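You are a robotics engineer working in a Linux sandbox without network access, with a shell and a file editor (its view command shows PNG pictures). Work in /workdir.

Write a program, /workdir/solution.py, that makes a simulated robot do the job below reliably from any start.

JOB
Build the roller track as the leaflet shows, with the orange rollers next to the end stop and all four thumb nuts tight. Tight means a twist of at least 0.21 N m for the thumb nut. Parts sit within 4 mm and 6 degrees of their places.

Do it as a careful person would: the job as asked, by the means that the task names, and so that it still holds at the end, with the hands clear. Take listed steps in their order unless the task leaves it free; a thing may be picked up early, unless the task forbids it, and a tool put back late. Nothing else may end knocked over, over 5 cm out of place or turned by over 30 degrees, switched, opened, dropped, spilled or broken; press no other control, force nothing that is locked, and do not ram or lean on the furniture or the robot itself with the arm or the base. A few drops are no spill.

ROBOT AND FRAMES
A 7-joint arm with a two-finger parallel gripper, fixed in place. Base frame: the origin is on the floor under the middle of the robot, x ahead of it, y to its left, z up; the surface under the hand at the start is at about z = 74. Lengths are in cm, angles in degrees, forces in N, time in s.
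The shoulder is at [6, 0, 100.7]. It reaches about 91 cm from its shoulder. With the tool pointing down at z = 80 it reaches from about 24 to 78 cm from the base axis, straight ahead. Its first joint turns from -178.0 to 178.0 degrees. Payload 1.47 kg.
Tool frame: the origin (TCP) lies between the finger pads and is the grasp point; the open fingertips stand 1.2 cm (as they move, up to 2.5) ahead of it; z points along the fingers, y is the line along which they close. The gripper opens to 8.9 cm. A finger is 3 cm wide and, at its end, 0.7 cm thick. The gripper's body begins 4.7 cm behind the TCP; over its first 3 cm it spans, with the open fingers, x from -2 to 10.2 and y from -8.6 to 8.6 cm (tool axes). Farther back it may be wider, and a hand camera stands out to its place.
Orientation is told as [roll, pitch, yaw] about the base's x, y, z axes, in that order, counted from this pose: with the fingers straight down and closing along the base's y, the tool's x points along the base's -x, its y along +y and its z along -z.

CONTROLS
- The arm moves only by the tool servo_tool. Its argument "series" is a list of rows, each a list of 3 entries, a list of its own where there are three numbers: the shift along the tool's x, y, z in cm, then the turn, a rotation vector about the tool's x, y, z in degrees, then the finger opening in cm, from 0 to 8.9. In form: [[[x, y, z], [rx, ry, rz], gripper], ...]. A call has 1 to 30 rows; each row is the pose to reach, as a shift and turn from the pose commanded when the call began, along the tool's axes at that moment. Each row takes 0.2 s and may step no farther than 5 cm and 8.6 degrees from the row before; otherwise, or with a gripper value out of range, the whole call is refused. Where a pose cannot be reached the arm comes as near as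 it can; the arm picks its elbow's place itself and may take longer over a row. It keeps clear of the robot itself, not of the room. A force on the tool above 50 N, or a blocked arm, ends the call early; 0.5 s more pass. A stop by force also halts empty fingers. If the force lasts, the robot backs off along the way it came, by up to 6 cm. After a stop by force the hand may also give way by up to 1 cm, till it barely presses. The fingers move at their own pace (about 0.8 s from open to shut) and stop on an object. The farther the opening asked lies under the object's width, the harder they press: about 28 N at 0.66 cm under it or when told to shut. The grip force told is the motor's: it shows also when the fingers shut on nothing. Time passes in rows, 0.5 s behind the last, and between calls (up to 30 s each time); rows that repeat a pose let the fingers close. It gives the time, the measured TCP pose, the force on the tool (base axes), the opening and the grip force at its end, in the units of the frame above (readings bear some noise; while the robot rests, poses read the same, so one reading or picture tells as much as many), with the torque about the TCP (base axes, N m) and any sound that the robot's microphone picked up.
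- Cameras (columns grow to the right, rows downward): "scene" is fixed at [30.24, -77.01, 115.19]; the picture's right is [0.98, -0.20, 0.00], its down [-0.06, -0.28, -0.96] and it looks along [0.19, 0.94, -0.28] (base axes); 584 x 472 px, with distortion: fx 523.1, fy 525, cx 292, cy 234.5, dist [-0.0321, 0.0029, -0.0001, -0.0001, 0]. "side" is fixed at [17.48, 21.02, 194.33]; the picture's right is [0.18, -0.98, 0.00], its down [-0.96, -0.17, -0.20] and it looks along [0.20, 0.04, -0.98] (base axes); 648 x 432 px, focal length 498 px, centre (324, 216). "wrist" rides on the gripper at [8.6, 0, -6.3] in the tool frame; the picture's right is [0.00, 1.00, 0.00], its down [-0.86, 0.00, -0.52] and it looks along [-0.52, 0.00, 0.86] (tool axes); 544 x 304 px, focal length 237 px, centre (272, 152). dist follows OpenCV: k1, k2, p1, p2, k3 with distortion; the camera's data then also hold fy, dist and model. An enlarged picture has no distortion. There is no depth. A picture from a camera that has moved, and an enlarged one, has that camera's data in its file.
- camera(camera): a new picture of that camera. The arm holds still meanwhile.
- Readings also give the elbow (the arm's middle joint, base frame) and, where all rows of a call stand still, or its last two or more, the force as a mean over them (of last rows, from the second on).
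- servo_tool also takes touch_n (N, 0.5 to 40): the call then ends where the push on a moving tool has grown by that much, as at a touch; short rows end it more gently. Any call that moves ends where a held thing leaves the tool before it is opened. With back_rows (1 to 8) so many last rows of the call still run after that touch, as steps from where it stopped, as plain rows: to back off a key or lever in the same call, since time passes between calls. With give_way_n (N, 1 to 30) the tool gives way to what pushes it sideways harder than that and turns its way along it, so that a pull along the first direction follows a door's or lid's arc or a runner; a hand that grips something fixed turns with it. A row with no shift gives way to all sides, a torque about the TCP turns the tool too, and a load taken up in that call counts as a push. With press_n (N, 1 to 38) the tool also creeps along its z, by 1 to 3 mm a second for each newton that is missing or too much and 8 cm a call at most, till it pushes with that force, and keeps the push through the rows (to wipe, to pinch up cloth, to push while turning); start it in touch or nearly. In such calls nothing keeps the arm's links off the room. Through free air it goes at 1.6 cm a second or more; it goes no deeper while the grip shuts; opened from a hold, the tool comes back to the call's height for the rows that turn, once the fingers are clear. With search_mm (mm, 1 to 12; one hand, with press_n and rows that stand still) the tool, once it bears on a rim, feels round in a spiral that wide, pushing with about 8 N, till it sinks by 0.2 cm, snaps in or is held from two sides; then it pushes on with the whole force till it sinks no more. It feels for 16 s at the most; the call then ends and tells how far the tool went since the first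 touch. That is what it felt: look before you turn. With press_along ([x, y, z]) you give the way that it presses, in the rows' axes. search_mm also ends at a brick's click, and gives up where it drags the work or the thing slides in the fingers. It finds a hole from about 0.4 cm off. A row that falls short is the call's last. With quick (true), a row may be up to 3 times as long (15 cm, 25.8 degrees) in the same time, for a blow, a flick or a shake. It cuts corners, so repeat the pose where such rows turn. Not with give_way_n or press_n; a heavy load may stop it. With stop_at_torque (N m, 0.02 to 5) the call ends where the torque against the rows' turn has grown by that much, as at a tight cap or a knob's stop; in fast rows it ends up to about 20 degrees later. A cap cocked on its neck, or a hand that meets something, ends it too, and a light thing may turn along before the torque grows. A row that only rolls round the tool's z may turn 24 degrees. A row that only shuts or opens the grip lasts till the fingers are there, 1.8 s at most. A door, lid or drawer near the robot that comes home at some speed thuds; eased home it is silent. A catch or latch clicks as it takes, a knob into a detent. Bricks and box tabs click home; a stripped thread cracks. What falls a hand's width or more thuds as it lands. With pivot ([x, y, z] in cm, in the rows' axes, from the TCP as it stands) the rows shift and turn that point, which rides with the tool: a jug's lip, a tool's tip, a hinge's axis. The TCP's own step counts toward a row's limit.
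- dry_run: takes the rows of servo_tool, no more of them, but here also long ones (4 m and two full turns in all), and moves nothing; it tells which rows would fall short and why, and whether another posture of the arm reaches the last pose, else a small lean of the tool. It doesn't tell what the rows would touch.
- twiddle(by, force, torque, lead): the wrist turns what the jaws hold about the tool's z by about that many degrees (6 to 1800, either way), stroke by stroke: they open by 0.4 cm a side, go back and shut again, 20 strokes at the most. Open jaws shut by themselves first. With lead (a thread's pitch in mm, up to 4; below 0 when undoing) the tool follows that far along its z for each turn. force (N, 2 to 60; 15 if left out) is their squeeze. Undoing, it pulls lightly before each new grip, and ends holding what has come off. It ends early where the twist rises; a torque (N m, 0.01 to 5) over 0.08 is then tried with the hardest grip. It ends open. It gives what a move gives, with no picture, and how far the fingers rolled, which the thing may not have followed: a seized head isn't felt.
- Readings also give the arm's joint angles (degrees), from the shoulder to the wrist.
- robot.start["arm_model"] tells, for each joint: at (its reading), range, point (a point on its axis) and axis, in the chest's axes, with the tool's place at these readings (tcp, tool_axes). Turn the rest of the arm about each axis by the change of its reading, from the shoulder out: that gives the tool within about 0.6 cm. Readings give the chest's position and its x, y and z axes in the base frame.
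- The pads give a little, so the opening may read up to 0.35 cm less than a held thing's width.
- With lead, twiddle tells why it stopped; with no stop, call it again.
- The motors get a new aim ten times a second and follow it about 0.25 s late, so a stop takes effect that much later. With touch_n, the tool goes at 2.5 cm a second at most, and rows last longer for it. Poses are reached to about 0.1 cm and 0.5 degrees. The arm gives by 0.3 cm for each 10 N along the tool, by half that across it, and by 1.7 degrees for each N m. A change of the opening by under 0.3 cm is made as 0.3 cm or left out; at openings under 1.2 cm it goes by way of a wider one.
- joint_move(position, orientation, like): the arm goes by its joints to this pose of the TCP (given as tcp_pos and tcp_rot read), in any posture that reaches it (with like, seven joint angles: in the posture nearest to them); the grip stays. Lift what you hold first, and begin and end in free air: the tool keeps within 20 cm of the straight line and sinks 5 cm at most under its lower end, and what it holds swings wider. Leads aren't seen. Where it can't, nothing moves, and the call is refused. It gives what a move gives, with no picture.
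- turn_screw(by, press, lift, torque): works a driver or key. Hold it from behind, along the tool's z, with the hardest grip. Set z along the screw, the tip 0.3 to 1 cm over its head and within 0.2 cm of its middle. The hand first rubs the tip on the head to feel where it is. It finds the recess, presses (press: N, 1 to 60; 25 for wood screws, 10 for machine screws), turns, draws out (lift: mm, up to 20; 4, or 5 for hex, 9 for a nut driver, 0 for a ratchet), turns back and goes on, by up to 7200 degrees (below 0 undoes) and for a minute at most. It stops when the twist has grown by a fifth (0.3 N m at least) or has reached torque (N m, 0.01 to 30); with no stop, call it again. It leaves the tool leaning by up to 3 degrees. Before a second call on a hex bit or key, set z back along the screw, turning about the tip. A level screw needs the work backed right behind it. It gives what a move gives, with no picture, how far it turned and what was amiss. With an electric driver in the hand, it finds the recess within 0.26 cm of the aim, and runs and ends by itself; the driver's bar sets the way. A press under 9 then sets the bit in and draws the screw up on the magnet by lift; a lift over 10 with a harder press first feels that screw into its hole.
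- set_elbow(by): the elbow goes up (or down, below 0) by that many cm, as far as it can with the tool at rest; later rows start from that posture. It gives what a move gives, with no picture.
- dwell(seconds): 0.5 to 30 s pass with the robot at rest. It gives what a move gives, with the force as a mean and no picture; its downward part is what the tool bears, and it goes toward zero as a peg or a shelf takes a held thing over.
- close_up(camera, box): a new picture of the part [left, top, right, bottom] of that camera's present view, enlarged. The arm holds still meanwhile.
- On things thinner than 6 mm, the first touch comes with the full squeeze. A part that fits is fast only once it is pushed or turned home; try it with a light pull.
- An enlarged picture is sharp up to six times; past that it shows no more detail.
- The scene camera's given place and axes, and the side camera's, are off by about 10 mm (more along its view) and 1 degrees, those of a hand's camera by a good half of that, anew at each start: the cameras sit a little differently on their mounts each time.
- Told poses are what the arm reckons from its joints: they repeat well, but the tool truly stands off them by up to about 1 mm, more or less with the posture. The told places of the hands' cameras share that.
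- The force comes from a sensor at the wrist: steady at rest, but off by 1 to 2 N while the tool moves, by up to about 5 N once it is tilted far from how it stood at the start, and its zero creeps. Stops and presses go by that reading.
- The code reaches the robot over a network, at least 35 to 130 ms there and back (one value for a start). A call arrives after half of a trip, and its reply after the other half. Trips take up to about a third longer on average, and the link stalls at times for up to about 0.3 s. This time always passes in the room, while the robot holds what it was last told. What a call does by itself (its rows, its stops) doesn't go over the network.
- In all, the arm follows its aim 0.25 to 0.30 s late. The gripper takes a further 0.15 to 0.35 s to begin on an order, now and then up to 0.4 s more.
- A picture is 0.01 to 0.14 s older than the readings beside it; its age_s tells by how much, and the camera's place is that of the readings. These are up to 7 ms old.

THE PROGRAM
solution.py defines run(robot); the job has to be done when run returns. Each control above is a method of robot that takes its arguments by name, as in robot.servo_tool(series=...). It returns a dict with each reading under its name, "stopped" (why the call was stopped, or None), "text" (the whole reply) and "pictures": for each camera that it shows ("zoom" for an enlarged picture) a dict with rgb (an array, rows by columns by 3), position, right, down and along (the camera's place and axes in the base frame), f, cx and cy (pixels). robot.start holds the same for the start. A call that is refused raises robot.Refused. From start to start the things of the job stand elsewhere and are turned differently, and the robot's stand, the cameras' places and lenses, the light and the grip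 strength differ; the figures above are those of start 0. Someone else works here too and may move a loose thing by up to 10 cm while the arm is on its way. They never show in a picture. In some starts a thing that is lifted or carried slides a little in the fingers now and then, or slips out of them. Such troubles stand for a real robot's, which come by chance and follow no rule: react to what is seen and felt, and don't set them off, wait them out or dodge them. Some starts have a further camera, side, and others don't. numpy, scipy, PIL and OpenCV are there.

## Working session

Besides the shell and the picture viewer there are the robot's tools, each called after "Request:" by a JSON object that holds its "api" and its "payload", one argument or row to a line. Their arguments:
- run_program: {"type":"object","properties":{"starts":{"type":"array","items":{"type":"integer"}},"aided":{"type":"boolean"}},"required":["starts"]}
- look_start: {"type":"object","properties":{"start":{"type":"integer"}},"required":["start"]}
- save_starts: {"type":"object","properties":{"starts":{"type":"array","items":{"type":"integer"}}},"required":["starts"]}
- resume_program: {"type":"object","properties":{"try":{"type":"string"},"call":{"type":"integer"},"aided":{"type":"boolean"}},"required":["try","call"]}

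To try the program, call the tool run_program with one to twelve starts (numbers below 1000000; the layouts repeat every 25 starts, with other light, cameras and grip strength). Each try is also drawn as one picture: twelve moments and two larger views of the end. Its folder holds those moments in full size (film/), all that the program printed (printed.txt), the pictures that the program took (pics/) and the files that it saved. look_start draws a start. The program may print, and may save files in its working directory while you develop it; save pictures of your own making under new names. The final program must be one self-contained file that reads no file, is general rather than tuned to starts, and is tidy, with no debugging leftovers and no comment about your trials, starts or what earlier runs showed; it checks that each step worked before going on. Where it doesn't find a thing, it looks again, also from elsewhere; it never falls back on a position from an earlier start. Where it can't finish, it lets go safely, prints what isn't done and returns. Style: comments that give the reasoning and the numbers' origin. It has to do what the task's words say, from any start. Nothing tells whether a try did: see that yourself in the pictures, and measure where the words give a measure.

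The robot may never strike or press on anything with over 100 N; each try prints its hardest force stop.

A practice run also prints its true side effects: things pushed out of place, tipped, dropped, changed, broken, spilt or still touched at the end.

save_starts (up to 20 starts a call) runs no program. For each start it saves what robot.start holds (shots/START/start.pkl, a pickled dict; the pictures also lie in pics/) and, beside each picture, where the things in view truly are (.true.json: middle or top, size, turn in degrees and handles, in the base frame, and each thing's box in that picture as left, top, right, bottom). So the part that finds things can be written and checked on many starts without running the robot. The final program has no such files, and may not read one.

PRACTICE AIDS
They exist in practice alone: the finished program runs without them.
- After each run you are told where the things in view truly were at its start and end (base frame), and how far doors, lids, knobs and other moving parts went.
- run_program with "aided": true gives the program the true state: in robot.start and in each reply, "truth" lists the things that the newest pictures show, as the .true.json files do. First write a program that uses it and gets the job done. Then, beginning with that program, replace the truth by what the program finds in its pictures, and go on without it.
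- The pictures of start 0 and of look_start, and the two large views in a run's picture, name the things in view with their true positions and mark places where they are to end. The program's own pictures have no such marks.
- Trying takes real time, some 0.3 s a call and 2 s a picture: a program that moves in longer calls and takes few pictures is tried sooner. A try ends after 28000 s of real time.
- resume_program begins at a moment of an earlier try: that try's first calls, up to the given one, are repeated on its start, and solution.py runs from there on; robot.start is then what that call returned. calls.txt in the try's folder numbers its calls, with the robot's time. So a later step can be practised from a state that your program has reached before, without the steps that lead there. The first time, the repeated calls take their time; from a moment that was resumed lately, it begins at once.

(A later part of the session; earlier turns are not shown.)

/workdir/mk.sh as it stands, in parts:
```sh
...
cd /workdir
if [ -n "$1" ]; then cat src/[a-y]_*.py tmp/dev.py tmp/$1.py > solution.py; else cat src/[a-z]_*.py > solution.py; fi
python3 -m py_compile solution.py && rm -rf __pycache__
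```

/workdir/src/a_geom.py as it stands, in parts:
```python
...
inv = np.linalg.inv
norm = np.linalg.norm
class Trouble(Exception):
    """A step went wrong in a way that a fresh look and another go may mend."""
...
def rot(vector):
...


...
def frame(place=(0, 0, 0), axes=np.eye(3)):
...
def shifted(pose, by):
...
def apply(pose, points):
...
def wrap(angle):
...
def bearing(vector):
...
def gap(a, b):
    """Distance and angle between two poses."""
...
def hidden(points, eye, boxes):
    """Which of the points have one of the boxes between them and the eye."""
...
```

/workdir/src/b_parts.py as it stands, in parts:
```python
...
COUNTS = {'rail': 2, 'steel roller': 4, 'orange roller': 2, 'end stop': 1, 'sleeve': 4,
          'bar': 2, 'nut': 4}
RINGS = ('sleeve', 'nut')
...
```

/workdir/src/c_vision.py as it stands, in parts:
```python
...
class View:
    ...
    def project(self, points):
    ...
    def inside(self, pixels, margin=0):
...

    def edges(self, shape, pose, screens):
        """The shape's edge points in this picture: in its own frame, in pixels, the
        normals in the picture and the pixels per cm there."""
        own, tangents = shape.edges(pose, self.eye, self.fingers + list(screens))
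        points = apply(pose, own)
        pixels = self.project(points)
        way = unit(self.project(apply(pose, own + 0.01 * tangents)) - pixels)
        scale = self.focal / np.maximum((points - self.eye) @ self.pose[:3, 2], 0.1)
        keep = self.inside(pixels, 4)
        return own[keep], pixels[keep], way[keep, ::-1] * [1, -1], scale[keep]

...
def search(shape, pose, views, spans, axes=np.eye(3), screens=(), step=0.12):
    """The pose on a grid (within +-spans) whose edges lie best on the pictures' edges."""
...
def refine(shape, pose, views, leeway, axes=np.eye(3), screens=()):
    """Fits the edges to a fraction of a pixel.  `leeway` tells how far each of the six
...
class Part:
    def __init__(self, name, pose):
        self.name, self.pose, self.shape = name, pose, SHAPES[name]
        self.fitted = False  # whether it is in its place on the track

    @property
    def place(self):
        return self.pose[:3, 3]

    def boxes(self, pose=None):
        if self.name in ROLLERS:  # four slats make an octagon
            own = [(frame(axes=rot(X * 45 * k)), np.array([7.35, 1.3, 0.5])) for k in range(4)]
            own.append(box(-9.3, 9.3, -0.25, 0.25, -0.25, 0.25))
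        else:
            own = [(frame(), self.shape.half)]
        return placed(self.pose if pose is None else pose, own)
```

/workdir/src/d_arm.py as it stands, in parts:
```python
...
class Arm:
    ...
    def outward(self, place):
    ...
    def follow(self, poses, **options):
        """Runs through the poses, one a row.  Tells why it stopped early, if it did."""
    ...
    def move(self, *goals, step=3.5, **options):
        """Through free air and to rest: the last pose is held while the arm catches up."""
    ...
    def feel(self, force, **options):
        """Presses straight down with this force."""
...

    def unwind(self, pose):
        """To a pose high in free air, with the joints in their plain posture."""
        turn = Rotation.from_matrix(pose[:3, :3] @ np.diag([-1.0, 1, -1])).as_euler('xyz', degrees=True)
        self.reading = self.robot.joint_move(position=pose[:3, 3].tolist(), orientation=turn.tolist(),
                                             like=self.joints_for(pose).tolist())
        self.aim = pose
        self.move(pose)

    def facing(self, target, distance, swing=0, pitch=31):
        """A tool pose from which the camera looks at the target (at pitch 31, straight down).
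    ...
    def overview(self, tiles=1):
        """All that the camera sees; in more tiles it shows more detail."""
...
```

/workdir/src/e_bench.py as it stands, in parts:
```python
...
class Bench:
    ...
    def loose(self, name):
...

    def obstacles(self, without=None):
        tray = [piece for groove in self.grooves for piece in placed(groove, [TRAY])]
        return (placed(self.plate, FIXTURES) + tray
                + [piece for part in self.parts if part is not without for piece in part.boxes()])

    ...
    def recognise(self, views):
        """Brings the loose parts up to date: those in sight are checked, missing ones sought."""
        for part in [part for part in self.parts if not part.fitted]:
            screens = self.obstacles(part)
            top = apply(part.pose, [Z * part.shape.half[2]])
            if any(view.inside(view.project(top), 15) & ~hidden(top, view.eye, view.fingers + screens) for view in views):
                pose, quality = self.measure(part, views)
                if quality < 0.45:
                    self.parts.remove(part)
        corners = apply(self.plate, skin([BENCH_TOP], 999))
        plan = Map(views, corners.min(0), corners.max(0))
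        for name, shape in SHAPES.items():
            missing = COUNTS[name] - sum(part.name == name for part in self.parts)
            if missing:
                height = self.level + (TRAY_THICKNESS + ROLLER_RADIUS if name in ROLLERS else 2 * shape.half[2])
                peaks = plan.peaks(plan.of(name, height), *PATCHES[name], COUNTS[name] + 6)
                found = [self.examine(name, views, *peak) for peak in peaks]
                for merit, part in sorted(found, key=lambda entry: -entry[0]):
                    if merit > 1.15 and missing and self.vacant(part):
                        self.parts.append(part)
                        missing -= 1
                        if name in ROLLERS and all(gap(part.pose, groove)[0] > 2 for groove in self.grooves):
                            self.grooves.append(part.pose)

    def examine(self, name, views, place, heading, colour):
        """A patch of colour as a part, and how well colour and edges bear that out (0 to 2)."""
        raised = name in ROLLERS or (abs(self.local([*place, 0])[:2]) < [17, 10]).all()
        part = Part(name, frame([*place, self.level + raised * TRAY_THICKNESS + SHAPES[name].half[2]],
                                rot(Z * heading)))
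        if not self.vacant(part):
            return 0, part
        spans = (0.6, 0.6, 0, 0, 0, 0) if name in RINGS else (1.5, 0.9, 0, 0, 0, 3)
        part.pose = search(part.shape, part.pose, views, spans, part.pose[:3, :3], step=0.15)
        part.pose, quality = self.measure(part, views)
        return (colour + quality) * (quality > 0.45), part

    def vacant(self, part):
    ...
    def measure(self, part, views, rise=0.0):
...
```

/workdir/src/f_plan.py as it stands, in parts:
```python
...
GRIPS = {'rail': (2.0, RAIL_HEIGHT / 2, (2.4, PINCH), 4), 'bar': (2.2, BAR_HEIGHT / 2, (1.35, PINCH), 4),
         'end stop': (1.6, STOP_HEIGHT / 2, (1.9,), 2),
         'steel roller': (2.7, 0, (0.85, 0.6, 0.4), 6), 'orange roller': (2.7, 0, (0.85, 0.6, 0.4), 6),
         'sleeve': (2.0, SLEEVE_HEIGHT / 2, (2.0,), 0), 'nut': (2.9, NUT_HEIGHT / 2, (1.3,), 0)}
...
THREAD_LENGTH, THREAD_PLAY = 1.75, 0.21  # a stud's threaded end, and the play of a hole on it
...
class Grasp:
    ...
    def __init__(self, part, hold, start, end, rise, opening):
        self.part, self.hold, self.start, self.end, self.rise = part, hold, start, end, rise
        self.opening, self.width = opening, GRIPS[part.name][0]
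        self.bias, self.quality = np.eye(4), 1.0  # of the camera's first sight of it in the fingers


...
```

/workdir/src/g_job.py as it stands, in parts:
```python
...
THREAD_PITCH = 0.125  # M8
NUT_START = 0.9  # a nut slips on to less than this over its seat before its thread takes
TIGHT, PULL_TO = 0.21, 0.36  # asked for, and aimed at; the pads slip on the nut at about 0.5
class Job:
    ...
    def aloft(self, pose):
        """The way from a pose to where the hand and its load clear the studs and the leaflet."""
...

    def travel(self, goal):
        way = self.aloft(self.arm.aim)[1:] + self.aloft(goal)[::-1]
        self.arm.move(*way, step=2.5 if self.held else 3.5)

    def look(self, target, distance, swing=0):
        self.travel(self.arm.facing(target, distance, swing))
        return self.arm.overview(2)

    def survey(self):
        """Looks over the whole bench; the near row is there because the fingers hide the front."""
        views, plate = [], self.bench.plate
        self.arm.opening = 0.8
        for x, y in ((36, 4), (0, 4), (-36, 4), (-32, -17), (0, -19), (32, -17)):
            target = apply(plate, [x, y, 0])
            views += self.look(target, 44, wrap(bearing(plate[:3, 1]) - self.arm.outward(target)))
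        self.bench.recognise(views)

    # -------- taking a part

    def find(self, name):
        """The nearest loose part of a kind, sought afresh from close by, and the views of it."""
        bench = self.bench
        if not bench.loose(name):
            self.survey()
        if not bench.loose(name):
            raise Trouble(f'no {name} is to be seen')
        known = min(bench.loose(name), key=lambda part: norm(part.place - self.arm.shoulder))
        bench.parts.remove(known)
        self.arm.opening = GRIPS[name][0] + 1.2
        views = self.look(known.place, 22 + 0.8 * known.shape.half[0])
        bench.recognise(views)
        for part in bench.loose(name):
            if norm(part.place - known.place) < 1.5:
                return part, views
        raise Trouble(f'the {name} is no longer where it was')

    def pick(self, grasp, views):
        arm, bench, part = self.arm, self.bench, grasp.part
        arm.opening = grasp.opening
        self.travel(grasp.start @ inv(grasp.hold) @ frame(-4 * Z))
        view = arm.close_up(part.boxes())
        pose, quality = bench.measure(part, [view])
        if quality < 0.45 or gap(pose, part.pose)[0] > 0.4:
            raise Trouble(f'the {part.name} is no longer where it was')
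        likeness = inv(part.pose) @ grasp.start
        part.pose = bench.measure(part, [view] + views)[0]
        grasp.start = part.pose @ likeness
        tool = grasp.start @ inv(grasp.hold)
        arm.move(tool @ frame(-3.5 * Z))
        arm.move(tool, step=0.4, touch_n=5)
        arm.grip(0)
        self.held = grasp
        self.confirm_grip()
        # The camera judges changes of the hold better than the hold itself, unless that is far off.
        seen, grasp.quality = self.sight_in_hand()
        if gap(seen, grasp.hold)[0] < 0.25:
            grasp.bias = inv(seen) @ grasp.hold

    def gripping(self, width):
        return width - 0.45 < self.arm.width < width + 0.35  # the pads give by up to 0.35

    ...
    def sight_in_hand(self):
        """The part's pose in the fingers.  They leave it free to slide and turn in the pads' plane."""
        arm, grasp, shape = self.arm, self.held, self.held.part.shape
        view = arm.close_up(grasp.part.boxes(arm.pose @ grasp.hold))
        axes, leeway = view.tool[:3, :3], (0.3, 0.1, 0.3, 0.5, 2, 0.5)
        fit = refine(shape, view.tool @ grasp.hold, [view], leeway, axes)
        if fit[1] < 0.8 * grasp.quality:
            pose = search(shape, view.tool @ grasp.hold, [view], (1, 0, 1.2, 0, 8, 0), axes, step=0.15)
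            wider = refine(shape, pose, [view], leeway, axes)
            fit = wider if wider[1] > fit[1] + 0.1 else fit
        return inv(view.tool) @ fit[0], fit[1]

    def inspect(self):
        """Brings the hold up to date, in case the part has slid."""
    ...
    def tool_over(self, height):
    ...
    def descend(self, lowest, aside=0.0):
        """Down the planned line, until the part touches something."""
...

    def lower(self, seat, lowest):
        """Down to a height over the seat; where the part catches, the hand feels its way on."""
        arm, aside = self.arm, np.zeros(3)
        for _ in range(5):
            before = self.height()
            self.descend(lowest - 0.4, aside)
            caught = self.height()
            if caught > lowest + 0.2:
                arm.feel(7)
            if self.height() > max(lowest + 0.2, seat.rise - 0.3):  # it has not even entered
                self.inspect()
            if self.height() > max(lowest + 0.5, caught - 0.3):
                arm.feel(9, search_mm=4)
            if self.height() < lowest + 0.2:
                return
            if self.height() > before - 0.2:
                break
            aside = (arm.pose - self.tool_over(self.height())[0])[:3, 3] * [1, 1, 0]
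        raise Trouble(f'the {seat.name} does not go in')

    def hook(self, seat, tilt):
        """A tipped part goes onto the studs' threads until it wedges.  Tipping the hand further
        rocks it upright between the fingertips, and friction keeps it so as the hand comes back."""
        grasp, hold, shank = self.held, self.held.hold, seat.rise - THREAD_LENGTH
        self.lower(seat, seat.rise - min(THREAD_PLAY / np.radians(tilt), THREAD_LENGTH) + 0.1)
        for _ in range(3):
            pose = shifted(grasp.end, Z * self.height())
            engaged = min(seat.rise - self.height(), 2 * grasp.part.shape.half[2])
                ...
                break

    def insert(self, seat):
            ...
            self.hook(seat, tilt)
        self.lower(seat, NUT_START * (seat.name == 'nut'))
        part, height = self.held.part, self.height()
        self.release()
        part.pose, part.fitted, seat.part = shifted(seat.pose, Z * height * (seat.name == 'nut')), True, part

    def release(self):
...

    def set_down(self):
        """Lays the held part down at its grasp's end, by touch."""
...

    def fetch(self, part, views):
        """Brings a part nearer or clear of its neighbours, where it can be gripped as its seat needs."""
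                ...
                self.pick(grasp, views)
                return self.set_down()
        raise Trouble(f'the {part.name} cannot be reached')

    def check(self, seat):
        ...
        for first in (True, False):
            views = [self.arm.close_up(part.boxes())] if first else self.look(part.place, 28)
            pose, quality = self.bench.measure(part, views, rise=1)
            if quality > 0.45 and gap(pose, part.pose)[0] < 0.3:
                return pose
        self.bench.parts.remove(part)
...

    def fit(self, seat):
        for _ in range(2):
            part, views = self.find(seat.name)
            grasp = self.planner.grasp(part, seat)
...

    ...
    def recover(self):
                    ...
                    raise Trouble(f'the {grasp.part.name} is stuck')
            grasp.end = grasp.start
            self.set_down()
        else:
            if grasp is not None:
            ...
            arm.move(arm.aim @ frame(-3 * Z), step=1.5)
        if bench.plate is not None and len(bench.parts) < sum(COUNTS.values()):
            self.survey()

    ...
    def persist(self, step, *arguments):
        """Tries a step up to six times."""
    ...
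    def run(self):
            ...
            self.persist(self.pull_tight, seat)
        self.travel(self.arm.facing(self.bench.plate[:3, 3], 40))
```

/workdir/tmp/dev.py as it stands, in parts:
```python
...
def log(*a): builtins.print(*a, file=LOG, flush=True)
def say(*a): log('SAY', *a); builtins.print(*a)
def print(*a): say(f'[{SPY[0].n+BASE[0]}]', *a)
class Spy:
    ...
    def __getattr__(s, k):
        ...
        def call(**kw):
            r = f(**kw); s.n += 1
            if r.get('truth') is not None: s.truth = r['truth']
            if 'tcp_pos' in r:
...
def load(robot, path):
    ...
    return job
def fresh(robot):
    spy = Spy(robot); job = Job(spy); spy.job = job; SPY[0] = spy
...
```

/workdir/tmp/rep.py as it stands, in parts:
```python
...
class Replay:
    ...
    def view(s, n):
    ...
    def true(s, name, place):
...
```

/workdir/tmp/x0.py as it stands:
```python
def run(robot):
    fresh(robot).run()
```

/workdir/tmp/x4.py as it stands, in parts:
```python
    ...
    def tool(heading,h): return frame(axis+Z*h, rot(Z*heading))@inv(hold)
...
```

```bash
cd /workdir && python3 - <<'E'
def sub(f,*pairs):
    s=open(f).read()
    for a,b in pairs:
        assert a in s,(f,a)
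        s=s.replace(a,b)
    open(f,'w').write(s)
def between(f,a,b,new):
    s=open(f).read(); i=s.index(a); j=s.index(b,i) if b else len(s)
    open(f,'w').write(s[:i]+new+s[j:])
import inspect
open('tmp/ed.py','w').write('''def sub(f,*pairs):
    f='/workdir/'+f; s=open(f).read()
    for a,b in pairs:
        assert a in s,(f,a)
        s=s.replace(a,b)
    open(f,'w').write(s)
def between(f,a,b,new):
    f='/workdir/'+f; s=open(f).read(); i=s.index(a); j=s.index(b,i) if b else len(s)
    open(f,'w').write(s[:i]+new+s[j:])
''')
sub('src/d_arm.py',('''    def unwind(self, pose):''','''    @property
    def twist(self):
        """How far the upper arm is turned from its plain posture.  Rows let this creep, until
        the arm would meet the body or a joint its end."""
        return abs(self.reading['joint angles'][2])

    def raise_elbow(self):
        if self.twist > 25:
            self.reading = self.robot.set_elbow(by=30)

    def unwind(self, pose):'''))
sub('src/c_vision.py',('''    def edges(self, shape, pose, screens):
        """The shape's edge points in this''','''    def shows(self, points, screens=()):
        return self.inside(self.project(points), 8) & ~hidden(points, self.eye, self.fingers + list(screens))

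    def edges(self, shape, pose, screens):
        """The shape's edge points in this'''))
sub('src/e_bench.py',('''            screens = self.obstacles(part)
            top = apply(part.pose, [Z * part.shape.half[2]])
            if any(view.inside(view.project(top), 15) & ~hidden(top, view.eye, view.fingers + screens) for view in views):
                pose, quality = self.measure(part, views)
                if quality < 0.45:
                    self.parts.remove(part)
''','''            if self.in_sight(part, views, self.obstacles(part)) and self.measure(part, views)[1] < 0.45:
                self.parts.remove(part)
'''),('''        return (colour + quality) * (quality > 0.45), part
''','''        return (colour + quality) * (quality > 0.45 and self.in_sight(part, views)), part

    def in_sight(self, part, views, screens=()):
        """Whether both ends of a part show; else nothing tells where it lies along its length."""
        ends = apply(part.pose, part.shape.half * np.array([[1, 0, 1], [-1, 0, 1]]))
        return np.any([view.shows(ends, screens) for view in views], axis=0).all()
'''))
G='src/g_job.py'
between(G,'    def travel(self, goal):','    def survey(self):','''    def travel(self, goal):
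        self.arm.raise_elbow()
        way = self.aloft(self.arm.aim)[1:] + self.aloft(goal)[::-1]
        self.arm.move(*way, step=2.5 if self.held else 3.5)

    def park(self):
        self.travel(self.arm.facing(self.bench.plate[:3, 3], 50))

    def look(self, target, distance, across=None):
        """Pictures from above.  The fingers hide the picture's lower middle, so a long thing
        is best seen lying across it."""
        arm = self.arm
        arm.raise_elbow()
        if arm.twist > 70:
            self.park()
            arm.unwind(arm.aim)
        swing = 0 if across is None else (bearing(across) - arm.outward(target)) % 180 - 90
        self.travel(arm.facing(target, distance, swing))
        return arm.overview(2)

''')
sub(G,('''            target = apply(plate, [x, y, 0])
            views += self.look(target, 44, wrap(bearing(plate[:3, 1]) - self.arm.outward(target)))
''','''            views += self.look(apply(plate, [x, y, 0]), 44, plate[:3, 0])
'''),("        self.travel(self.arm.facing(self.bench.plate[:3, 3], 40))\n","        self.park()\n"))
between(G,'    def find(self, name):','    def pick(self','''    def find(self, name):
        """The nearest loose part of a kind, sought afresh from close by, and the views of it."""
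        bench = self.bench
        for _ in range(3):
            if not bench.loose(name):
                break
            known = min(bench.loose(name), key=lambda part: norm(part.place - self.arm.shoulder))
            self.arm.opening = GRIPS[name][0] + 1.2
            views = self.look(known.place, 22 + 0.8 * known.shape.half[0], None if name in RINGS else known.pose[:3, 0])
            bench.parts.remove(known)
            bench.recognise(views)
            for part in bench.loose(name):
                if norm(part.place - known.place) < 1.5:
                    return part, views
            if bench.missing():
                break
        raise Trouble(f'the {name} is not where it was')

''')
sub('src/e_bench.py',('''    def obstacles(self, without=None):''','''    def missing(self):
        return len(self.parts) < sum(COUNTS.values())

    def obstacles(self, without=None):'''))
sub(G,('''            grasp.bias = inv(seen) @ grasp.hold
''','''            grasp.bias = inv(seen) @ grasp.hold
        elif grasp.quality > 0.7:
            grasp.hold = seen
'''),('''        axes, leeway = view.tool[:3, :3], (0.3, 0.1, 0.3, 0.5, 2, 0.5)
        fit = refine(shape, view.tool @ grasp.hold, [view], leeway, axes)
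        if fit[1] < 0.8 * grasp.quality:
            pose = search(shape, view.tool @ grasp.hold, [view], (1, 0, 1.2, 0, 8, 0), axes, step=0.15)
''','''        pose = view.tool @ grasp.hold
        along = grasp.part.name != 'bar'  # a bar is plain, and its ends are out of sight
        axes = view.tool[:3, :3] if along else pose[:3, :3]
        leeway = (0.3 * along, 0.1, 0.3, 0.5, 2, 0.5)
        fit = refine(shape, pose, [view], leeway, axes)
        if fit[1] < 0.8 * grasp.quality:
            pose = search(shape, pose, [view], (1.5 * along, 0, 1.2, 0, 8, 0), axes, step=0.15)
'''))
between(G,'    def lower(self, seat, lowest):','    def hook(','''    def lower(self, seat, lowest):
        """Down to a height over the seat; where the part catches, the hand feels its way on."""
        arm, aside = self.arm, np.zeros(3)
        for _ in range(5):
            before = self.height()
            self.descend(lowest - 0.4, aside)
            caught = self.height()
            if caught > lowest + 0.2:
                arm.feel(7)
            self.inspect()
            if self.height() > max(lowest + 0.45, caught - 0.3):
                arm.feel(9, search_mm=4)
            elif self.height() < lowest + 0.45:
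                return
            aside = (arm.pose - self.tool_over(self.height())[0])[:3, 3] * [1, 1, 0]
            if self.height() > before - 0.2 or norm(aside) > 0.7:  # more than slips and errors explain
                break
        raise Trouble(f'the {seat.name} does not go in')

''')
sub(G,("        for _ in range(3):\n            pose = shifted(grasp.end","        for _ in range(2):\n            pose = shifted(grasp.end"),
("self.lower(seat, seat.rise - min(THREAD_PLAY / np.radians(tilt), THREAD_LENGTH) + 0.1)","self.lower(seat, seat.rise - min(THREAD_PLAY / np.radians(tilt), THREAD_LENGTH) - 0.1)"),
('''        self.lower(seat, NUT_START * (seat.name == 'nut'))
        part, height = self.held.part, self.height()
        self.release()
        part.pose, part.fitted, seat.part = shifted(seat.pose, Z * height * (seat.name == 'nut')), True, part
''','''        height = NUT_START * (seat.name == 'nut')
        self.lower(seat, height)
        seat.part = self.held.part
        seat.part.pose, seat.part.fitted = shifted(seat.pose, Z * height), True
        self.release()
'''),("NUT_START = 0.9  # a nut slips on to less than this over its seat before its thread takes","NUT_START = 0.7  # a nut slips on to this height over its seat; there its thread takes"))
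between(G,'    def set_down(self):','    def fetch(','''    def set_down(self, tool):
        """Lays the held part down by touch, with the hand at about this pose."""
        arm, grasp = self.arm, self.held
        self.travel(shifted(tool, 2.5 * Z))
        arm.follow([shifted(tool, Z * height) for height in np.arange(2.3, -0.7, -0.2)], touch_n=4)
        pose = tool @ grasp.hold
        grasp.part.pose = frame([*pose[:2, 3], grasp.start[2, 3]], rot(Z * bearing(pose[:3, 0])))
        self.release()

''')
sub(G,("                return self.set_down()\n        raise Trouble(f'the {part.name} cannot be reached')","                return self.set_down(grasp.end @ inv(grasp.hold))\n        raise Trouble(f'the {part.name} cannot be reached')"),
("            grasp.end = grasp.start\n            self.set_down()\n","            self.set_down(grasp.taken)\n"),
("        tool = grasp.start @ inv(grasp.hold)\n","        tool = grasp.taken = grasp.start @ inv(grasp.hold)\n"),
("len(bench.parts) < sum(COUNTS.values())","bench.missing()"),
("            if quality > 0.45 and gap(pose, part.pose)[0] < 0.3:\n                return pose","            if quality > 0.45 and gap(pose, part.pose)[0] < 0.35:\n                return pose"),
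("self.look(part.place, 28)","self.look(part.place, 22 + 0.8 * part.shape.half[0], part.pose[:3, 0])"))
sub('src/f_plan.py',("        self.bias, self.quality = np.eye(4), 1.0","        self.taken = None  # the tool's pose at the grip\n        self.bias, self.quality = np.eye(4), 1.0"))
sub('tmp/dev.py',("if r.get('truth') is not None: s.truth = r['truth']","if r.get('truth') is not None: s.truth = r['truth']"),
("def fresh(robot):","""def guarded(f):
    try: f()
    except Exception as e: say('FAILED', repr(e)); log(traceback.format_exc())
def fresh(robot):"""))
E
echo 'def run(robot):
    guarded(fresh(robot).run)' > tmp/x0.py
cat > tmp/x1.py <<'E'
def run(robot):
    job = load(robot, '/workdir/runs/029_start5/state_84.pkl')
    for seat in job.seats[1:4]: job.persist(job.complete, seat)
    job.survey(); job.park(); job.arm.unwind(job.arm.aim)
E
./mk.sh x1; ls runs/029_start5/*.pkl
```

```text
runs/029_start5/state_105.pkl
runs/029_start5/state_58.pkl
runs/029_start5/state_84.pkl
```

Request:
{"api": "resume_program", "payload": {
  "try": "runs/029_start5",
  "call": 84,
  "aided": true
}}

```text
start 5: the program crashed; ended at 654 s after 222 calls; force stops 0; side effects: none; picture: runs/030_start5/film.png
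truly, at the start (base frame, cm): slotted side rail middle [63.1, 14.7, 75.8], turned 178.0 degrees; guide bar middle [62.5, 40.1, 74.8], turned 172.0 degrees; slotted side rail middle [55.8, 20.2, 75.8], turned 1.0 degrees; guide bar middle [72.6, 29.0, 74.8], turned 0.0 degrees; steel roller middle [51.3, -37.6, 76.2], turned 0.0 degrees; steel roller middle [62.0, -39.0, 76.2], turned 0.0 degrees; steel roller middle [67.4, -39.7, 76.2], turned 0.0 degrees; steel roller middle [78.1, -41.2, 76.2], turned 0.0 degrees; brake roller middle [56.7, -38.3, 76.2], turned 0.0 degrees; brake roller middle [72.7, -40.5, 76.2], turned 0.0 degrees; spacer sleeve middle [51.4, 32.5, 75.5], turned 109.0 degrees; spacer sleeve middle [48.9, 8.5, 75.5], turned -21.0 degrees; spacer sleeve middle [42.7, -38.5, 75.5], turned 176.0 degrees; spacer sleeve middle [40.6, -19.0, 75.5], turned 94.0 degrees; end stop middle [45.5, -23.5, 77.1], turned 0.0 degrees; thumb nut middle [42.2, 9.6, 74.8], turned -162.0 degrees
truly, at the end (base frame, cm): slotted side rail middle [54.7, -9.0, 76.6], turned 91.0 degrees; guide bar middle [62.5, 40.1, 74.8], turned 172.0 degrees; slotted side rail middle [71.8, -8.9, 76.6], turned -89.0 degrees; guide bar middle [72.6, 29.0, 74.8], turned 0.0 degrees; steel roller middle [63.2, 2.5, 77.5], turned -90.0 degrees; steel roller middle [63.2, -2.1, 77.5], turned -90.0 degrees; steel roller middle [67.4, -39.8, 76.2], turned 161.0 degrees; steel roller middle [78.1, -41.2, 76.2], turned 161.0 degrees; brake roller middle [56.7, -38.3, 76.2], turned 161.0 degrees; brake roller middle [72.8, -40.5, 76.2], turned 161.0 degrees; spacer sleeve middle [51.4, 32.5, 75.5], turned 109.0 degrees; spacer sleeve middle [48.9, 8.5, 75.5], turned -21.0 degrees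; spacer sleeve middle [42.7, -38.5, 75.5], turned 176.0 degrees; spacer sleeve middle [40.6, -19.0, 75.5], turned 94.0 degrees; end stop middle [45.5, -23.5, 77.1], turned 0.0 degrees; thumb nut middle [42.2, 9.6, 74.8], turned -162.0 degrees
[133] the steel roller does not go in
[221] the steel roller does not go in
[249] the steel roller does not go in
[272] the steel roller does not go in
[300] the arm fell short
[303] the arm fell short
[306] the arm fell short
Traceback (most recent call last):
  File "solution.py", line 1530, in run
    for seat in job.seats[1:4]: job.persist(job.complete, seat)
                                ~~~~~~~~~~~^^^^^^^^^^^^^^^^^^^^
  File "solution.py", line 1416, in persist
    raise Trouble('giving up')
<run_path>.Trouble: giving up
```

```bash
cd /workdir && sed -e "s/'press_along': \[[^]]*\]//; s/stopped in row \([0-9]*\): the force on the tool changed by as much as was asked/TOUCH\1/; s/ M\[[^]]*\]//" runs/030_start5/log.txt | grep -v 'RECOG\|STATE' | cut -c1-220 | head -62
```

```text
==== rail [-0.  -8.5  1.8]
  #85 t157 set_e 0 {'by': 30} p[1.43 8.42 7.73] F[-0.3, 0.0, -0.1] w2.55 g0.2 J[-2, 49, -11, 70, 10, 62, 76] out of reach, approached as far as the arm can: row 1
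  #86 t163 servo 30  p[-18.15  -0.35  25.5 ] F[0.0, -0.1, -0.4] w3.16 g0.1 J[-12, 14, 12, 99, 28, 62, -87] 
  #87 t166 servo 8  p[-19.71  -0.56  26.37] F[0.1, 0.2, -0.1] w3.16 g0.0 J[-13, 19, 14, 91, 28, 71, -97] 
PLAN rail at [-23.71  -0.45   1.  ] p-0 tip[ 0.   0.  -0.6] r0/0 sw-17/-80 o3.2 cpu0.0
  #92 t176 servo 27  p[-23.71  -0.45   6.9 ] F[0.0, -0.5, 0.2] w3.16 g0.2 J[14, 33, 1, 98, 0, 50, 17] 
MEASURE rail loose [0.03 0.03 0.  ] [ 0.    0.   -0.05] q0.99 TRUE[-0.03  0.06 -0.01] yaw178.0 tilt0
  #94 t177 servo 4  p[-23.73  -0.44   6.42] F[-0.1, 0.0, 0.3] w3.16 g0.1 J[14, 33, 1, 98, 0, 49, 17] 
  #95 t180 servo 12 {'touch_n': 5} p[-23.63  -0.43   2.9 ] F[0.1, 0.1, 0.0] w3.16 g0.0 J[14, 36, 1, 99, -1, 45, 17] 
  #96 t182 servo 4  p[-23.63  -0.42   2.91] F[0.5, 0.1, 0.5] w2.0 g27.5 J[14, 36, 1, 99, -1, 45, 17] 
INSPECT rail [-0.07 -0.03  0.11] [ 0.04 -0.39 -0.03] q0.97 TRUE[-0.13  0.04  0.02] yaw178.0 tilt0
  #98 t188 servo 27  p[-0.09 -8.55 14.34] F[0.1, 0.2, -1.6] w2.0 g28.0 J[7, 11, -18, 117, 4, 53, 77] 
INSPECT rail [-0.03 -0.01 -0.03] [-0.06  0.35  0.03] q0.94 TRUE[-0.03  0.2  -0.01] yaw90.0 tilt0
  #100 t190 servo 4  p[ 0.02 -8.5  14.18] F[-0.1, -0.1, -1.5] w2.0 g27.7 J[7, 11, -18, 117, 4, 52, 76] 
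  #101 t194 servo 30 {'touch_n': 5} p[ 0.06 -8.51 11.54] F[-0.2, -0.1, -1.2] w2.0 g27.8 J[6, 13, -18, 119, 6, 48, 76] TOUCH17
  #102 t196 servo 5 {'press_n': 7} p[ 0.03 -8.53 10.35] F[0.3, -0.8, -1.0] w2.0 g27.6 J[6, 15, -18, 120, 6, 46, 75] 
INSPECT rail [-0.05 -0.01 -0.04] [-0.03  0.99  0.12] q0.99 TRUE[ 0.03  0.15 -0.02] yaw90.0 tilt1
  #104 t202 servo 30 {'touch_n': 5} p[ 0.05 -8.54  4.45] F[-0.5, -0.8, -1.8] w2.0 g28.0 J[5, 21, -16, 122, 10, 38, 73] 
  #105 t204 servo 7 {'touch_n': 5} p[ 0.   -8.52  3.73] F[0.1, -0.5, -1.7] w2.0 g28.1 J[6, 22, -16, 122, 9, 37, 73] TOUCH7
INSPECT rail [-0.01 -0.01 -0.01] [0.07 0.45 0.15] q0.99 TRUE[ 0.04  0.12 -0.  ] yaw90.0 tilt0
LOWER h0.03 [ 0.02 -0.02]
  #107 t206 servo 4  p[-0.01 -8.52  3.74] F[0.1, -0.2, 0.1] w2.55 g0.1 J[6, 22, -16, 122, 9, 37, 73] 
  #108 t208 servo 6  p[-0.05 -8.51  7.72] F[-0.1, 0.0, 0.5] w2.55 g0.0 J[7, 18, -18, 121, 7, 43, 75] 
MEASURE rail fitted [-0.07 -0.03  0.04] [ 0.    0.   -0.02] q0.96 TRUE[ 0.03  0.06 -0.01] yaw90.0 tilt0
==== steel roller [-11.5  -0.    2.7]
  #110 t214 servo 25  p[ 28.11 -16.06  20.97] F[-0.1, -0.3, -0.1] w3.83 g0.2 J[-14, 4, -33, 123, 39, 35, -68] 
PLAN steel roller at [ 28.62 -12.21   1.35] p-0 tip[ 0.    0.   -0.87] r0/0 sw-58/-2 o3.9000000000000004 cpu0.1
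  #115 t218 set_e 0 {'by': 30} p[ 28.11 -16.06  20.97] F[-0.1, -0.3, -0.2] w3.83 g0.1 J[-14, 4, -33, 123, 39, 35, -68] out of reach, approached as far as the arm can: row 1
  #116 t224 servo 27  p[ 28.6  -12.18   6.99] F[-0.1, 0.0, 0.6] w3.83 g0.0 J[-8, 40, -39, 96, 30, 55, 40] 
MEASURE steel roller loose [-0.02  0.05  0.  ] [0.   0.   0.38] q0.73 TRUE[-0.04  0.08  0.04] yaw0.0 tilt90
  #118 t225 servo 4  p[ 28.71 -12.2    6.49] F[-0.3, 0.0, 0.4] w3.83 g0.2 J[-8, 40, -39, 96, 30, 54, 40] 
  #119 t228 servo 12 {'touch_n': 5} p[ 28.62 -12.19   3.  ] F[-0.3, 0.3, 0.2] w3.83 g0.0 J[-9, 43, -37, 97, 32, 51, 38] 
  #120 t230 servo 4  p[ 28.63 -12.24   3.  ] F[-0.6, 0.0, 0.3] w2.73 g27.6 J[-9, 43, -37, 97, 32, 51, 38] 
INSPECT steel roller [ 0.02 -0.01  0.13] [ 0.   -0.33 -0.37] q0.73 TRUE[-0.04  0.01  0.08] yaw-7.0 tilt90
  #122 t232 set_e 0 {'by': 30} p[ 28.66 -12.24   2.99] F[-0.4, -0.3, 0.3] w2.73 g28.1 J[-22, 38, -21, 98, 18, 47, 47] out of reach, approached as far as the arm can: row 1
  #123 t238 servo 30  p[-11.46   0.07   7.11] F[0.0, 0.0, -1.3] w2.73 g27.5 J[2, 30, 1, 101, -1, 49, 3] 
INSPECT steel roller [0.2  0.   0.41] [-0.01 -2.69  0.51] q0.81 TRUE[-0.1   0.03  0.04] yaw107.0 tilt90
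  #125 t240 servo 4  p[-11.49  -0.05   6.66] F[-0.2, -0.2, -1.3] w2.73 g27.8 J[2, 32, 1, 98, -1, 52, 3] 
  #126 t244 servo 18 {'touch_n': 5} p[-11.51  -0.02   4.28] F[-0.8, -0.2, 0.8] w2.73 g27.8 J[2, 34, 1, 100, 0, 48, 3] TOUCH16
  #127 t245 servo 5 {'press_n': 7} p[-11.54  -0.04   4.27] F[-2.0, -0.5, 6.3] w2.73 g27.9 J[2, 34, 1, 99, -1, 49, 4] 
INSPECT steel roller [ 0.08 -0.04  0.16] [-0.02 -1.66  0.94] q0.66 TRUE[-0.25  0.06 -0.3 ] yaw-105.0 tilt90
  #129 t262 servo 5 {'press_n': 9, 'search_mm': 4} p[-11.6    0.15   4.16] F[0.7, -5.0, 3.8] w2.75 g28.0 J[2, 35, 1, 98, -1, 50, 3] the tool went since the first touch: [0.16, 0.09, -0.12]
  #130 t264 servo 6 {'touch_n': 5} p[-11.65   0.14   4.16] F[-1.0, -0.6, 0.7] w2.73 g28.1 J[2, 36, 1, 97, 0, 52, 3] TOUCH4
  #131 t265 servo 5 {'press_n': 7} p[-11.66   0.25   4.16] F[-0.6, 0.2, 6.2] w2.73 g27.9 J[2, 36, 1, 97, 0, 51, 3] 
INSPECT steel roller [-0.64  0.07  0.17] [ 0.17  7.68 -0.44] q0.87 TRUE[-0.47  0.06 -0.33] yaw91.0 tilt90
  #133 t282 servo 5 {'press_n': 9, 'search_mm': 4} p[-11.53  -0.05   4.06] F[-2.2, -2.6, 8.3] w2.73 g27.4 J[1, 34, 2, 100, 0, 48, 1] the tool went since the first touch: [-0.29, -0.12, -0.11]
SAY [133] the steel roller does not go in
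  #134 t285 servo 8 {'give_way_n': 4} p[-11.73   0.24   6.01] F[0.0, -0.3, -1.1] w2.73 g28.5 J[1, 31, 2, 102, -1, 46, 1] 
  #135 t291 servo 30  p[ 28.62 -12.35   5.52] F[-0.4, -0.2, -1.1] w2.73 g28.1 J[-21, 36, -22, 98, 17, 50, 47] 
  #136 t295 servo 15 {'touch_n': 4} p[ 28.67 -12.22   2.89] F[0.1, -0.7, -0.6] w2.73 g28.2 J[-22, 39, -21, 98, 18, 46, 47] TOUCH15
  #137 t297 servo 4  p[ 28.59 -12.19   2.9 ] F[-0.1, 0.0, 0.1] w3.25 g0.1 J[-22, 39, -21, 98, 18, 46, 47] 
  #138 t299 servo 6  p[ 28.59 -12.26   6.88] F[-0.2, -0.3, 0.1] w3.25 g0.2 J[-21, 35, -22, 98, 16, 51, 48] 
  #139 t305 servo 28  p[36.06  0.07 34.11] F[0.2, -0.5, 0.0] w0.72 g0.0 J[-44, 38, -1, 53, 23, 68, -49] 
  #144 t310 servo 20  p[ 0.07  0.04 34.16] F[-0.1, -0.4, 0.2] w0.72 g0.1 J[-19, -2, 8, 111, 9, 41, -15] 
  #149 t315 servo 20  p[-35.91   0.04  34.15] F[0.3, -0.6, 0.1] w0.72 g0.0 J[4, 12, 28, 94, -27, 50, 43] 
  #154 t316 set_e 0 {'by': 30} p[-35.91   0.04  34.14] F[0.3, -0.7, 0.2] w0.72 g0.0 J[4, 12, 28, 94, -27, 50, 43] out of reach, approached as far as the arm can: row 1
  #155 t317 set_e 0 {'by': 30} p[-35.91   0.04  34.14] F[0.2, -0.5, 0.2] w0.72 g0.1 J[4, 12, 28, 94, -27, 50, 43] out of reach, approached as far as the arm can: row 1
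  #156 t321 servo 16  p[-31.88 -20.83  34.12] F[0.3, -0.2, 0.1] w0.72 g0.1 J[8, -32, 26, 134, -5, 49, 36] 
  #161 t322 set_e 0 {'by': 30} p[-31.93 -20.85  34.15] F[0.2, -0.4, 0.2] w0.72 g0.0 J[18, -30, 18, 134, -11, 50, 42] out of reach, approached as far as the arm can: row 1
  #162 t326 servo 19  p[ -0.   -22.95  34.14] F[0.0, -0.4, 0.3] w0.72 g0.0 J[11, -52, -23, 146, -17, 53, -1] 
  #167 t331 servo 19  p[ 32.03 -20.96  34.21] F[0.0, -0.1, 0.2] w0.72 g0.1 J[41, -33, -80, 106, -14, 56, -40] 
==== steel roller [-11.5  -0.    2.7]
```

```bash
cd /workdir && grep -n 'TRUE' runs/030_start5/log.txt | grep fitted | cut -c1-170; python3 - <<'E'
import re,numpy as np
for l in open('/workdir/runs/030_start5/log.txt'):
    m=re.search(r'F(\[[^]]*\]) M',l)
    if m and np.linalg.norm(eval(m[1])[:2])>5 or 'short' in l: print(re.sub(r"'press_along': \[[^]]*\]",'',l)[:290].rstrip())
E
grep -c . runs/030_start5/log.txt; python3 -c "
import json;print([ (t['name'],t['centre'],t.get('yaw')) for t in json.load(open('shots/5/pics/000_scene.true.json')) if 'roller' not in t['name'] and 'sleeve' not in t['name']])"
```

```text
26:MEASURE rail fitted [-0.07 -0.03  0.04] [ 0.    0.   -0.02] q0.96 TRUE[ 0.03  0.06 -0.01] yaw90.0 tilt0
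94:MEASURE steel roller fitted [0.22 0.08 0.14] [ 0.   0.  -0.1] q0.73 TRUE[ 0.03  0.06 -0.01] yaw-90.0 tilt90
  #129 t262 servo 5 {'press_n': 9, 'search_mm': 4} p[-11.6    0.15   4.16] F[0.7, -5.0, 3.8] M[-0.05, -0.05, -0.72] w2.75 g28.0 J[2, 35, 1, 98, -1, 50, 3] the tool went since the first touch: [0.16, 0.09, -0.12]
  #299 t646 servo 6  p[-6.94  1.02  5.36] F[0.2, 0.2, -0.1] M[-0.03, 0.11, 0.04] w3.28 g0.2 J[-1, 73, -3, 28, 1, 110, -2] out of reach, approached as far as the arm can: row 1 (row 1: the arm is stretched; short by 0.5 cm and 0.0 degrees)
  #300 t647 servo 6  p[-6.92  1.1   5.64] F[0.0, 0.0, 0.0] M[-0.02, 0.05, 0.0] w3.28 g0.0 J[-1, 75, -2, 24, 1, 112, -2] out of reach, approached as far as the arm can: row 1 (row 1: the arm is stretched; short by 0.9 cm and 0.0 degrees)
SAY [300] the arm fell short
  #302 t649 servo 5  p[-6.93  1.1   5.88] F[0.2, 0.5, 0.0] M[-0.07, 0.09, 0.05] w3.89 g0.0 J[-1, 75, -2, 24, 1, 112, -2] out of reach, approached as far as the arm can: row 1 (row 1: the arm is stretched; short by 1.3 cm and 0.0 degrees)
  #303 t650 servo 5  p[-6.94  1.1   5.98] F[0.2, 0.1, -0.3] M[-0.03, 0.12, 0.02] w3.89 g0.0 J[-1, 74, -3, 26, 1, 111, -2] out of reach, approached as far as the arm can: row 1 (row 1: the arm is stretched; short by 1.3 cm and 0.0 degrees)
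SAY [303] the arm fell short
  #305 t653 servo 6  p[-6.93  1.1   6.3 ] F[-0.1, 0.5, 0.3] M[-0.08, 0.01, 0.04] w4.47 g0.1 J[-1, 73, -2, 27, 1, 111, -2] out of reach, approached as far as the arm can: row 1 (row 1: the arm is stretched; short by 0.8 cm and 0.0 degrees)
  #306 t654 servo 5  p[-6.92  1.08  6.44] F[0.2, 0.2, 0.1] M[-0.04, 0.07, 0.03] w4.47 g0.0 J[-1, 73, -2, 26, 1, 111, -2] out of reach, approached as far as the arm can: row 1 (row 1: the arm is stretched; short by 1.2 cm and 0.0 degrees)
SAY [306] the arm fell short
209Traceback (most recent call last):
  File "<string>", line 2, in <module>
    import json;print([ (t['name'],t['centre'],t.get('yaw')) for t in json.load(open('shots/5/pics/000_scene.true.json')) if 'roller' not in t['name'] and 'sleeve' not in t['name']])
                                                                                                                                             ~^^^^^^^^
TypeError: string indices must be integers, not 'str'
```

```bash
cd /workdir && sed -e "s/'press_along': \[[^]]*\]//; s/stopped in row \([0-9]*\): the force on the tool changed by as much as was asked/TOUCH\1/; s/ J\[[^]]*\]//" runs/030_start5/log.txt | grep -v 'RECOG\|STATE\|set_e' | awk '/#20[5-9]/{f=1} f' | grep -v 'servo [0-9]*  p' | cut -c1-200 | head -70
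```

```text
  #207 t411 servo 12 {'touch_n': 5} p[29.92 -1.45  3.09] F[-0.5, 0.4, 0.1] M[-0.05, -0.07, 0.01] w3.89 g0.0 
INSPECT steel roller [-0.01 -0.04  0.82] [0.01 1.2  0.1 ] q0.89 TRUE[0.02 0.06 0.09] yaw-4.0 tilt90
INSPECT steel roller [0.01 0.03 0.21] [-0.01  0.24  0.37] q0.92 TRUE[-0.08  0.29 -0.72] yaw86.0 tilt89
  #215 t425 servo 18 {'touch_n': 5} p[-6.49 -0.15  5.05] F[-0.7, -2.4, -2.0] M[-0.04, -0.03, 0.16] w2.73 g27.8 TOUCH8
  #216 t427 servo 5 {'press_n': 7} p[-6.46 -0.04  4.31] F[-0.4, -3.2, 2.7] M[0.04, 0.37, 0.25] w2.73 g28.4 
INSPECT steel roller [ 0.03 -0.02  0.11] [ 0.06  0.13 -0.73] q0.98 TRUE[-0.07  0.37 -0.85] yaw90.0 tilt90
  #218 t428 servo 9 {'touch_n': 5} p[-6.48 -0.05  4.33] F[0.5, -2.9, -1.0] M[-0.01, 0.11, 0.1] w2.73 g27.9 TOUCH3
  #219 t430 servo 5 {'press_n': 7} p[-6.48 -0.03  4.29] F[-2.4, -2.8, 5.8] M[0.03, 0.28, 0.08] w2.73 g28.1 
INSPECT steel roller [-0.05  0.   -0.02] [-0.01  2.19  0.04] q0.90 TRUE[-0.11  0.4  -0.95] yaw90.0 tilt90
  #221 t438 servo 5 {'press_n': 9, 'search_mm': 4} p[-6.21 -0.3   4.19] F[-0.6, -0.1, -0.3] M[-0.04, -0.12, -0.05] w2.75 g27.5 the tool went since the first touch: [-0.26, -0.25, -0.07]|stopped in row
SAY [221] the steel roller does not go in
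  #222 t440 servo 8 {'give_way_n': 4} p[-6.7  -0.21  6.58] F[0.4, -0.1, -1.6] M[0.01, 0.07, 0.01] w2.75 g27.9 
  #225 t452 servo 15 {'touch_n': 4} p[29.94 -1.37  3.3 ] F[0.6, -0.1, -0.9] M[-0.01, 0.08, 0.01] w2.75 g28.0 TOUCH15
==== steel roller [-6.9 -0.   2.7]
PLAN steel roller at [30.08 -1.39  1.35] p-0 tip[ 4.    0.   -0.87] r0/0 sw-60/2 o3.9000000000000004 cpu1.0
MEASURE steel roller loose [0.06 0.   0.  ] [ 0.    0.   -0.09] q0.75 TRUE[-0.06  0.05  0.04] yaw-8.0 tilt90
  #236 t475 servo 12 {'touch_n': 5} p[34.03 -1.89  2.95] F[0.4, 0.3, 0.8] M[-0.03, 0.06, 0.01] w3.89 g0.0 
INSPECT steel roller [0.02 0.03 0.47] [-0.    1.52 -0.37] q0.83 TRUE[-0.01  0.09  0.13] yaw-3.0 tilt90
INSPECT steel roller [ 0.07 -0.05  0.35] [-0.01  1.05  0.67] q0.89 TRUE[-0.06 -0.03 -0.41] yaw47.0 tilt87
  #242 t488 servo 18 {'touch_n': 5} p[-6.89  3.92  4.9 ] F[0.1, -0.3, -1.6] M[0.05, -0.03, 0.01] w2.75 g28.1 TOUCH11
  #243 t490 servo 5 {'press_n': 7} p[-6.9   3.89  4.23] F[1.0, 0.2, 2.5] M[0.03, 0.4, 0.02] w2.73 g28.0 
INSPECT steel roller [-0.16 -0.    0.45] [ 0.02  6.81 -0.29] q0.77 TRUE[-0.15  0.09 -0.55] yaw88.0 tilt90
  #245 t507 servo 5 {'press_n': 9, 'search_mm': 4} p[-7.05  3.96  4.09] F[-1.7, -0.7, 9.1] M[-0.06, 0.0, 0.24] w2.73 g27.8 the tool went since the first touch: [0.06, 0.14, -0.16]
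  #246 t508 servo 8 {'touch_n': 5} p[-7.02  3.86  4.03] F[1.0, -0.4, 2.1] M[0.01, 0.34, 0.07] w2.73 g28.0 TOUCH4
  #247 t510 servo 5 {'press_n': 7} p[-7.01  3.93  4.02] F[-1.7, -2.5, 6.0] M[0.03, 0.09, 0.19] w2.73 g27.4 
INSPECT steel roller [-0.01 -0.03  0.89] [0.01 7.34 0.09] q0.76 TRUE[-0.04  0.06 -0.28] yaw90.0 tilt90
  #249 t516 servo 5 {'press_n': 9, 'search_mm': 4} p[-6.92  3.63  3.99] F[1.6, -1.2, -0.8] M[0.05, -0.07, 0.17] w2.75 g27.6 the tool went since the first touch: [-0.31, -0.12, -0.02]|stopped in row 5:
SAY [249] the steel roller does not go in
  #250 t519 servo 8 {'give_way_n': 4} p[-6.9   3.88  6.89] F[0.0, -0.1, -1.5] M[0.02, -0.07, 0.01] w2.73 g27.7 
  #253 t530 servo 15 {'touch_n': 4} p[34.1  -1.93  3.23] F[-0.1, -0.2, 0.2] M[-0.08, 0.03, 0.01] w2.73 g28.0 TOUCH14
==== steel roller [-6.9 -0.   2.7]
PLAN steel roller at [29.88 -1.43  1.35] p-0 tip[-4.    0.   -0.87] r0/0 sw-66/2 o3.9000000000000004 cpu1.3
MEASURE steel roller loose [ 0.03 -0.03  0.  ] [0.   0.   0.93] q0.80 TRUE[-0.02  0.04  0.04] yaw-178.0 tilt90
  #264 t553 servo 12 {'touch_n': 5} p[25.89 -0.91  3.03] F[0.1, 0.1, 0.1] M[-0.01, 0.04, 0.03] w3.83 g0.0 
INSPECT steel roller [-0.19  0.09 -0.23] [0.   1.94 1.21] q0.85 TRUE[ 0.03  0.05 -0.  ] yaw-1.0 tilt90
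INSPECT steel roller [ 0.33 -0.01 -0.05] [ 0.06  3.03 -0.37] q0.81 TRUE[ 0.16 -0.05 -0.08] yaw158.0 tilt92
  #270 t567 servo 18 {'touch_n': 5} p[-6.9  -4.29  4.43] F[0.2, 0.1, 0.3] M[0.06, 0.14, 0.05] w2.73 g27.9 TOUCH16
INSPECT steel roller [ 0.79 -0.12  0.83] [ 0.01 -1.89 -0.66] q0.94 TRUE[-0.17 -0.07 -0.13] yaw56.0 tilt90
  #272 t585 servo 5 {'press_n': 9, 'search_mm': 4} p[-6.88 -4.35  4.25] F[0.4, -2.3, 6.7] M[-0.02, 0.03, -0.47] w2.73 g28.0 the tool went since the first touch: [-0.07, -0.03, -0.17]
SAY [272] the steel roller does not go in
  #273 t587 servo 8 {'give_way_n': 4} p[-7.23 -4.62  6.41] F[0.5, -0.3, -1.5] M[0.06, 0.14, 0.02] w2.73 g27.5 
  #275 t596 servo 15 {'touch_n': 4} p[25.95 -0.82  4.24] F[0.4, -0.1, -0.3] M[-0.05, 0.05, 0.04] w2.73 g27.1 TOUCH9
==== steel roller [-6.9 -0.   2.7]
PLAN steel roller at [29.71 -1.51  1.35] p-25 tip[-0.09  0.   -0.19] r0/0 sw116/2 o3.9000000000000004 cpu3.9
MEASURE steel roller loose [ 0.04 -0.01  0.  ] [0.   0.   0.25] q0.65 TRUE[-0.04  0.08  0.04] yaw-7.0 tilt90
  #286 t623 servo 12 {'touch_n': 5} p[28.75 -1.38  3.43] F[0.2, 0.0, 0.5] M[0.05, 0.0, 0.01] w3.89 g0.2 
INSPECT steel roller [0.14 0.   0.16] [-0.   -0.58 -0.07] q0.81 TRUE[-0.08  0.07  0.07] yaw-8.0 tilt90
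INSPECT steel roller [-0.01 -0.01 -0.02] [-0.    0.36 -0.08] q0.75 TRUE[-0.02  0.02  0.04] yaw-89.0 tilt90
  #292 t636 servo 18 {'touch_n': 5} p[-6.94  0.87  5.99] F[0.2, 0.1, 0.4] M[0.0, 0.14, 0.0] w2.75 g28.5 TOUCH10
  #293 t638 servo 5 {'press_n': 7} p[-6.94  0.88  5.98] F[-4.5, 0.6, 4.8] M[-0.01, 0.16, 0.03] w2.75 g28.2 
INSPECT steel roller [ 0.02 -0.05  0.15] [-0.01 -5.65  0.27] q0.88 TRUE[-0.04  0.05  0.06] yaw-68.0 tilt97
  #295 t642 servo 5 {'press_n': 9, 'search_mm': 4} p[-6.93  0.75  4.74] F[0.2, 0.8, 0.1] M[-0.07, -0.08, 0.06] w2.75 g27.8 the tool went since the first touch: [-0.14, -0.01, -1.25]|stopped in row 5: 
  #296 t643 servo 5 {'touch_n': 5} p[-6.94  0.78  4.63] F[0.3, 1.0, -1.4] M[-0.11, 0.07, 0.09] w2.75 g27.7 TOUCH3
INSPECT steel roller [-0.11 -0.01  0.14] [-0.06  3.17 -0.43] q0.67 TRUE[-0.08  0.1  -0.05] yaw-90.0 tilt90
LOWER h0.23 [-0.45 -0.02]
SAY [300] the arm fell short
SAY [303] the arm fell short
SAY [306] the arm fell short
```

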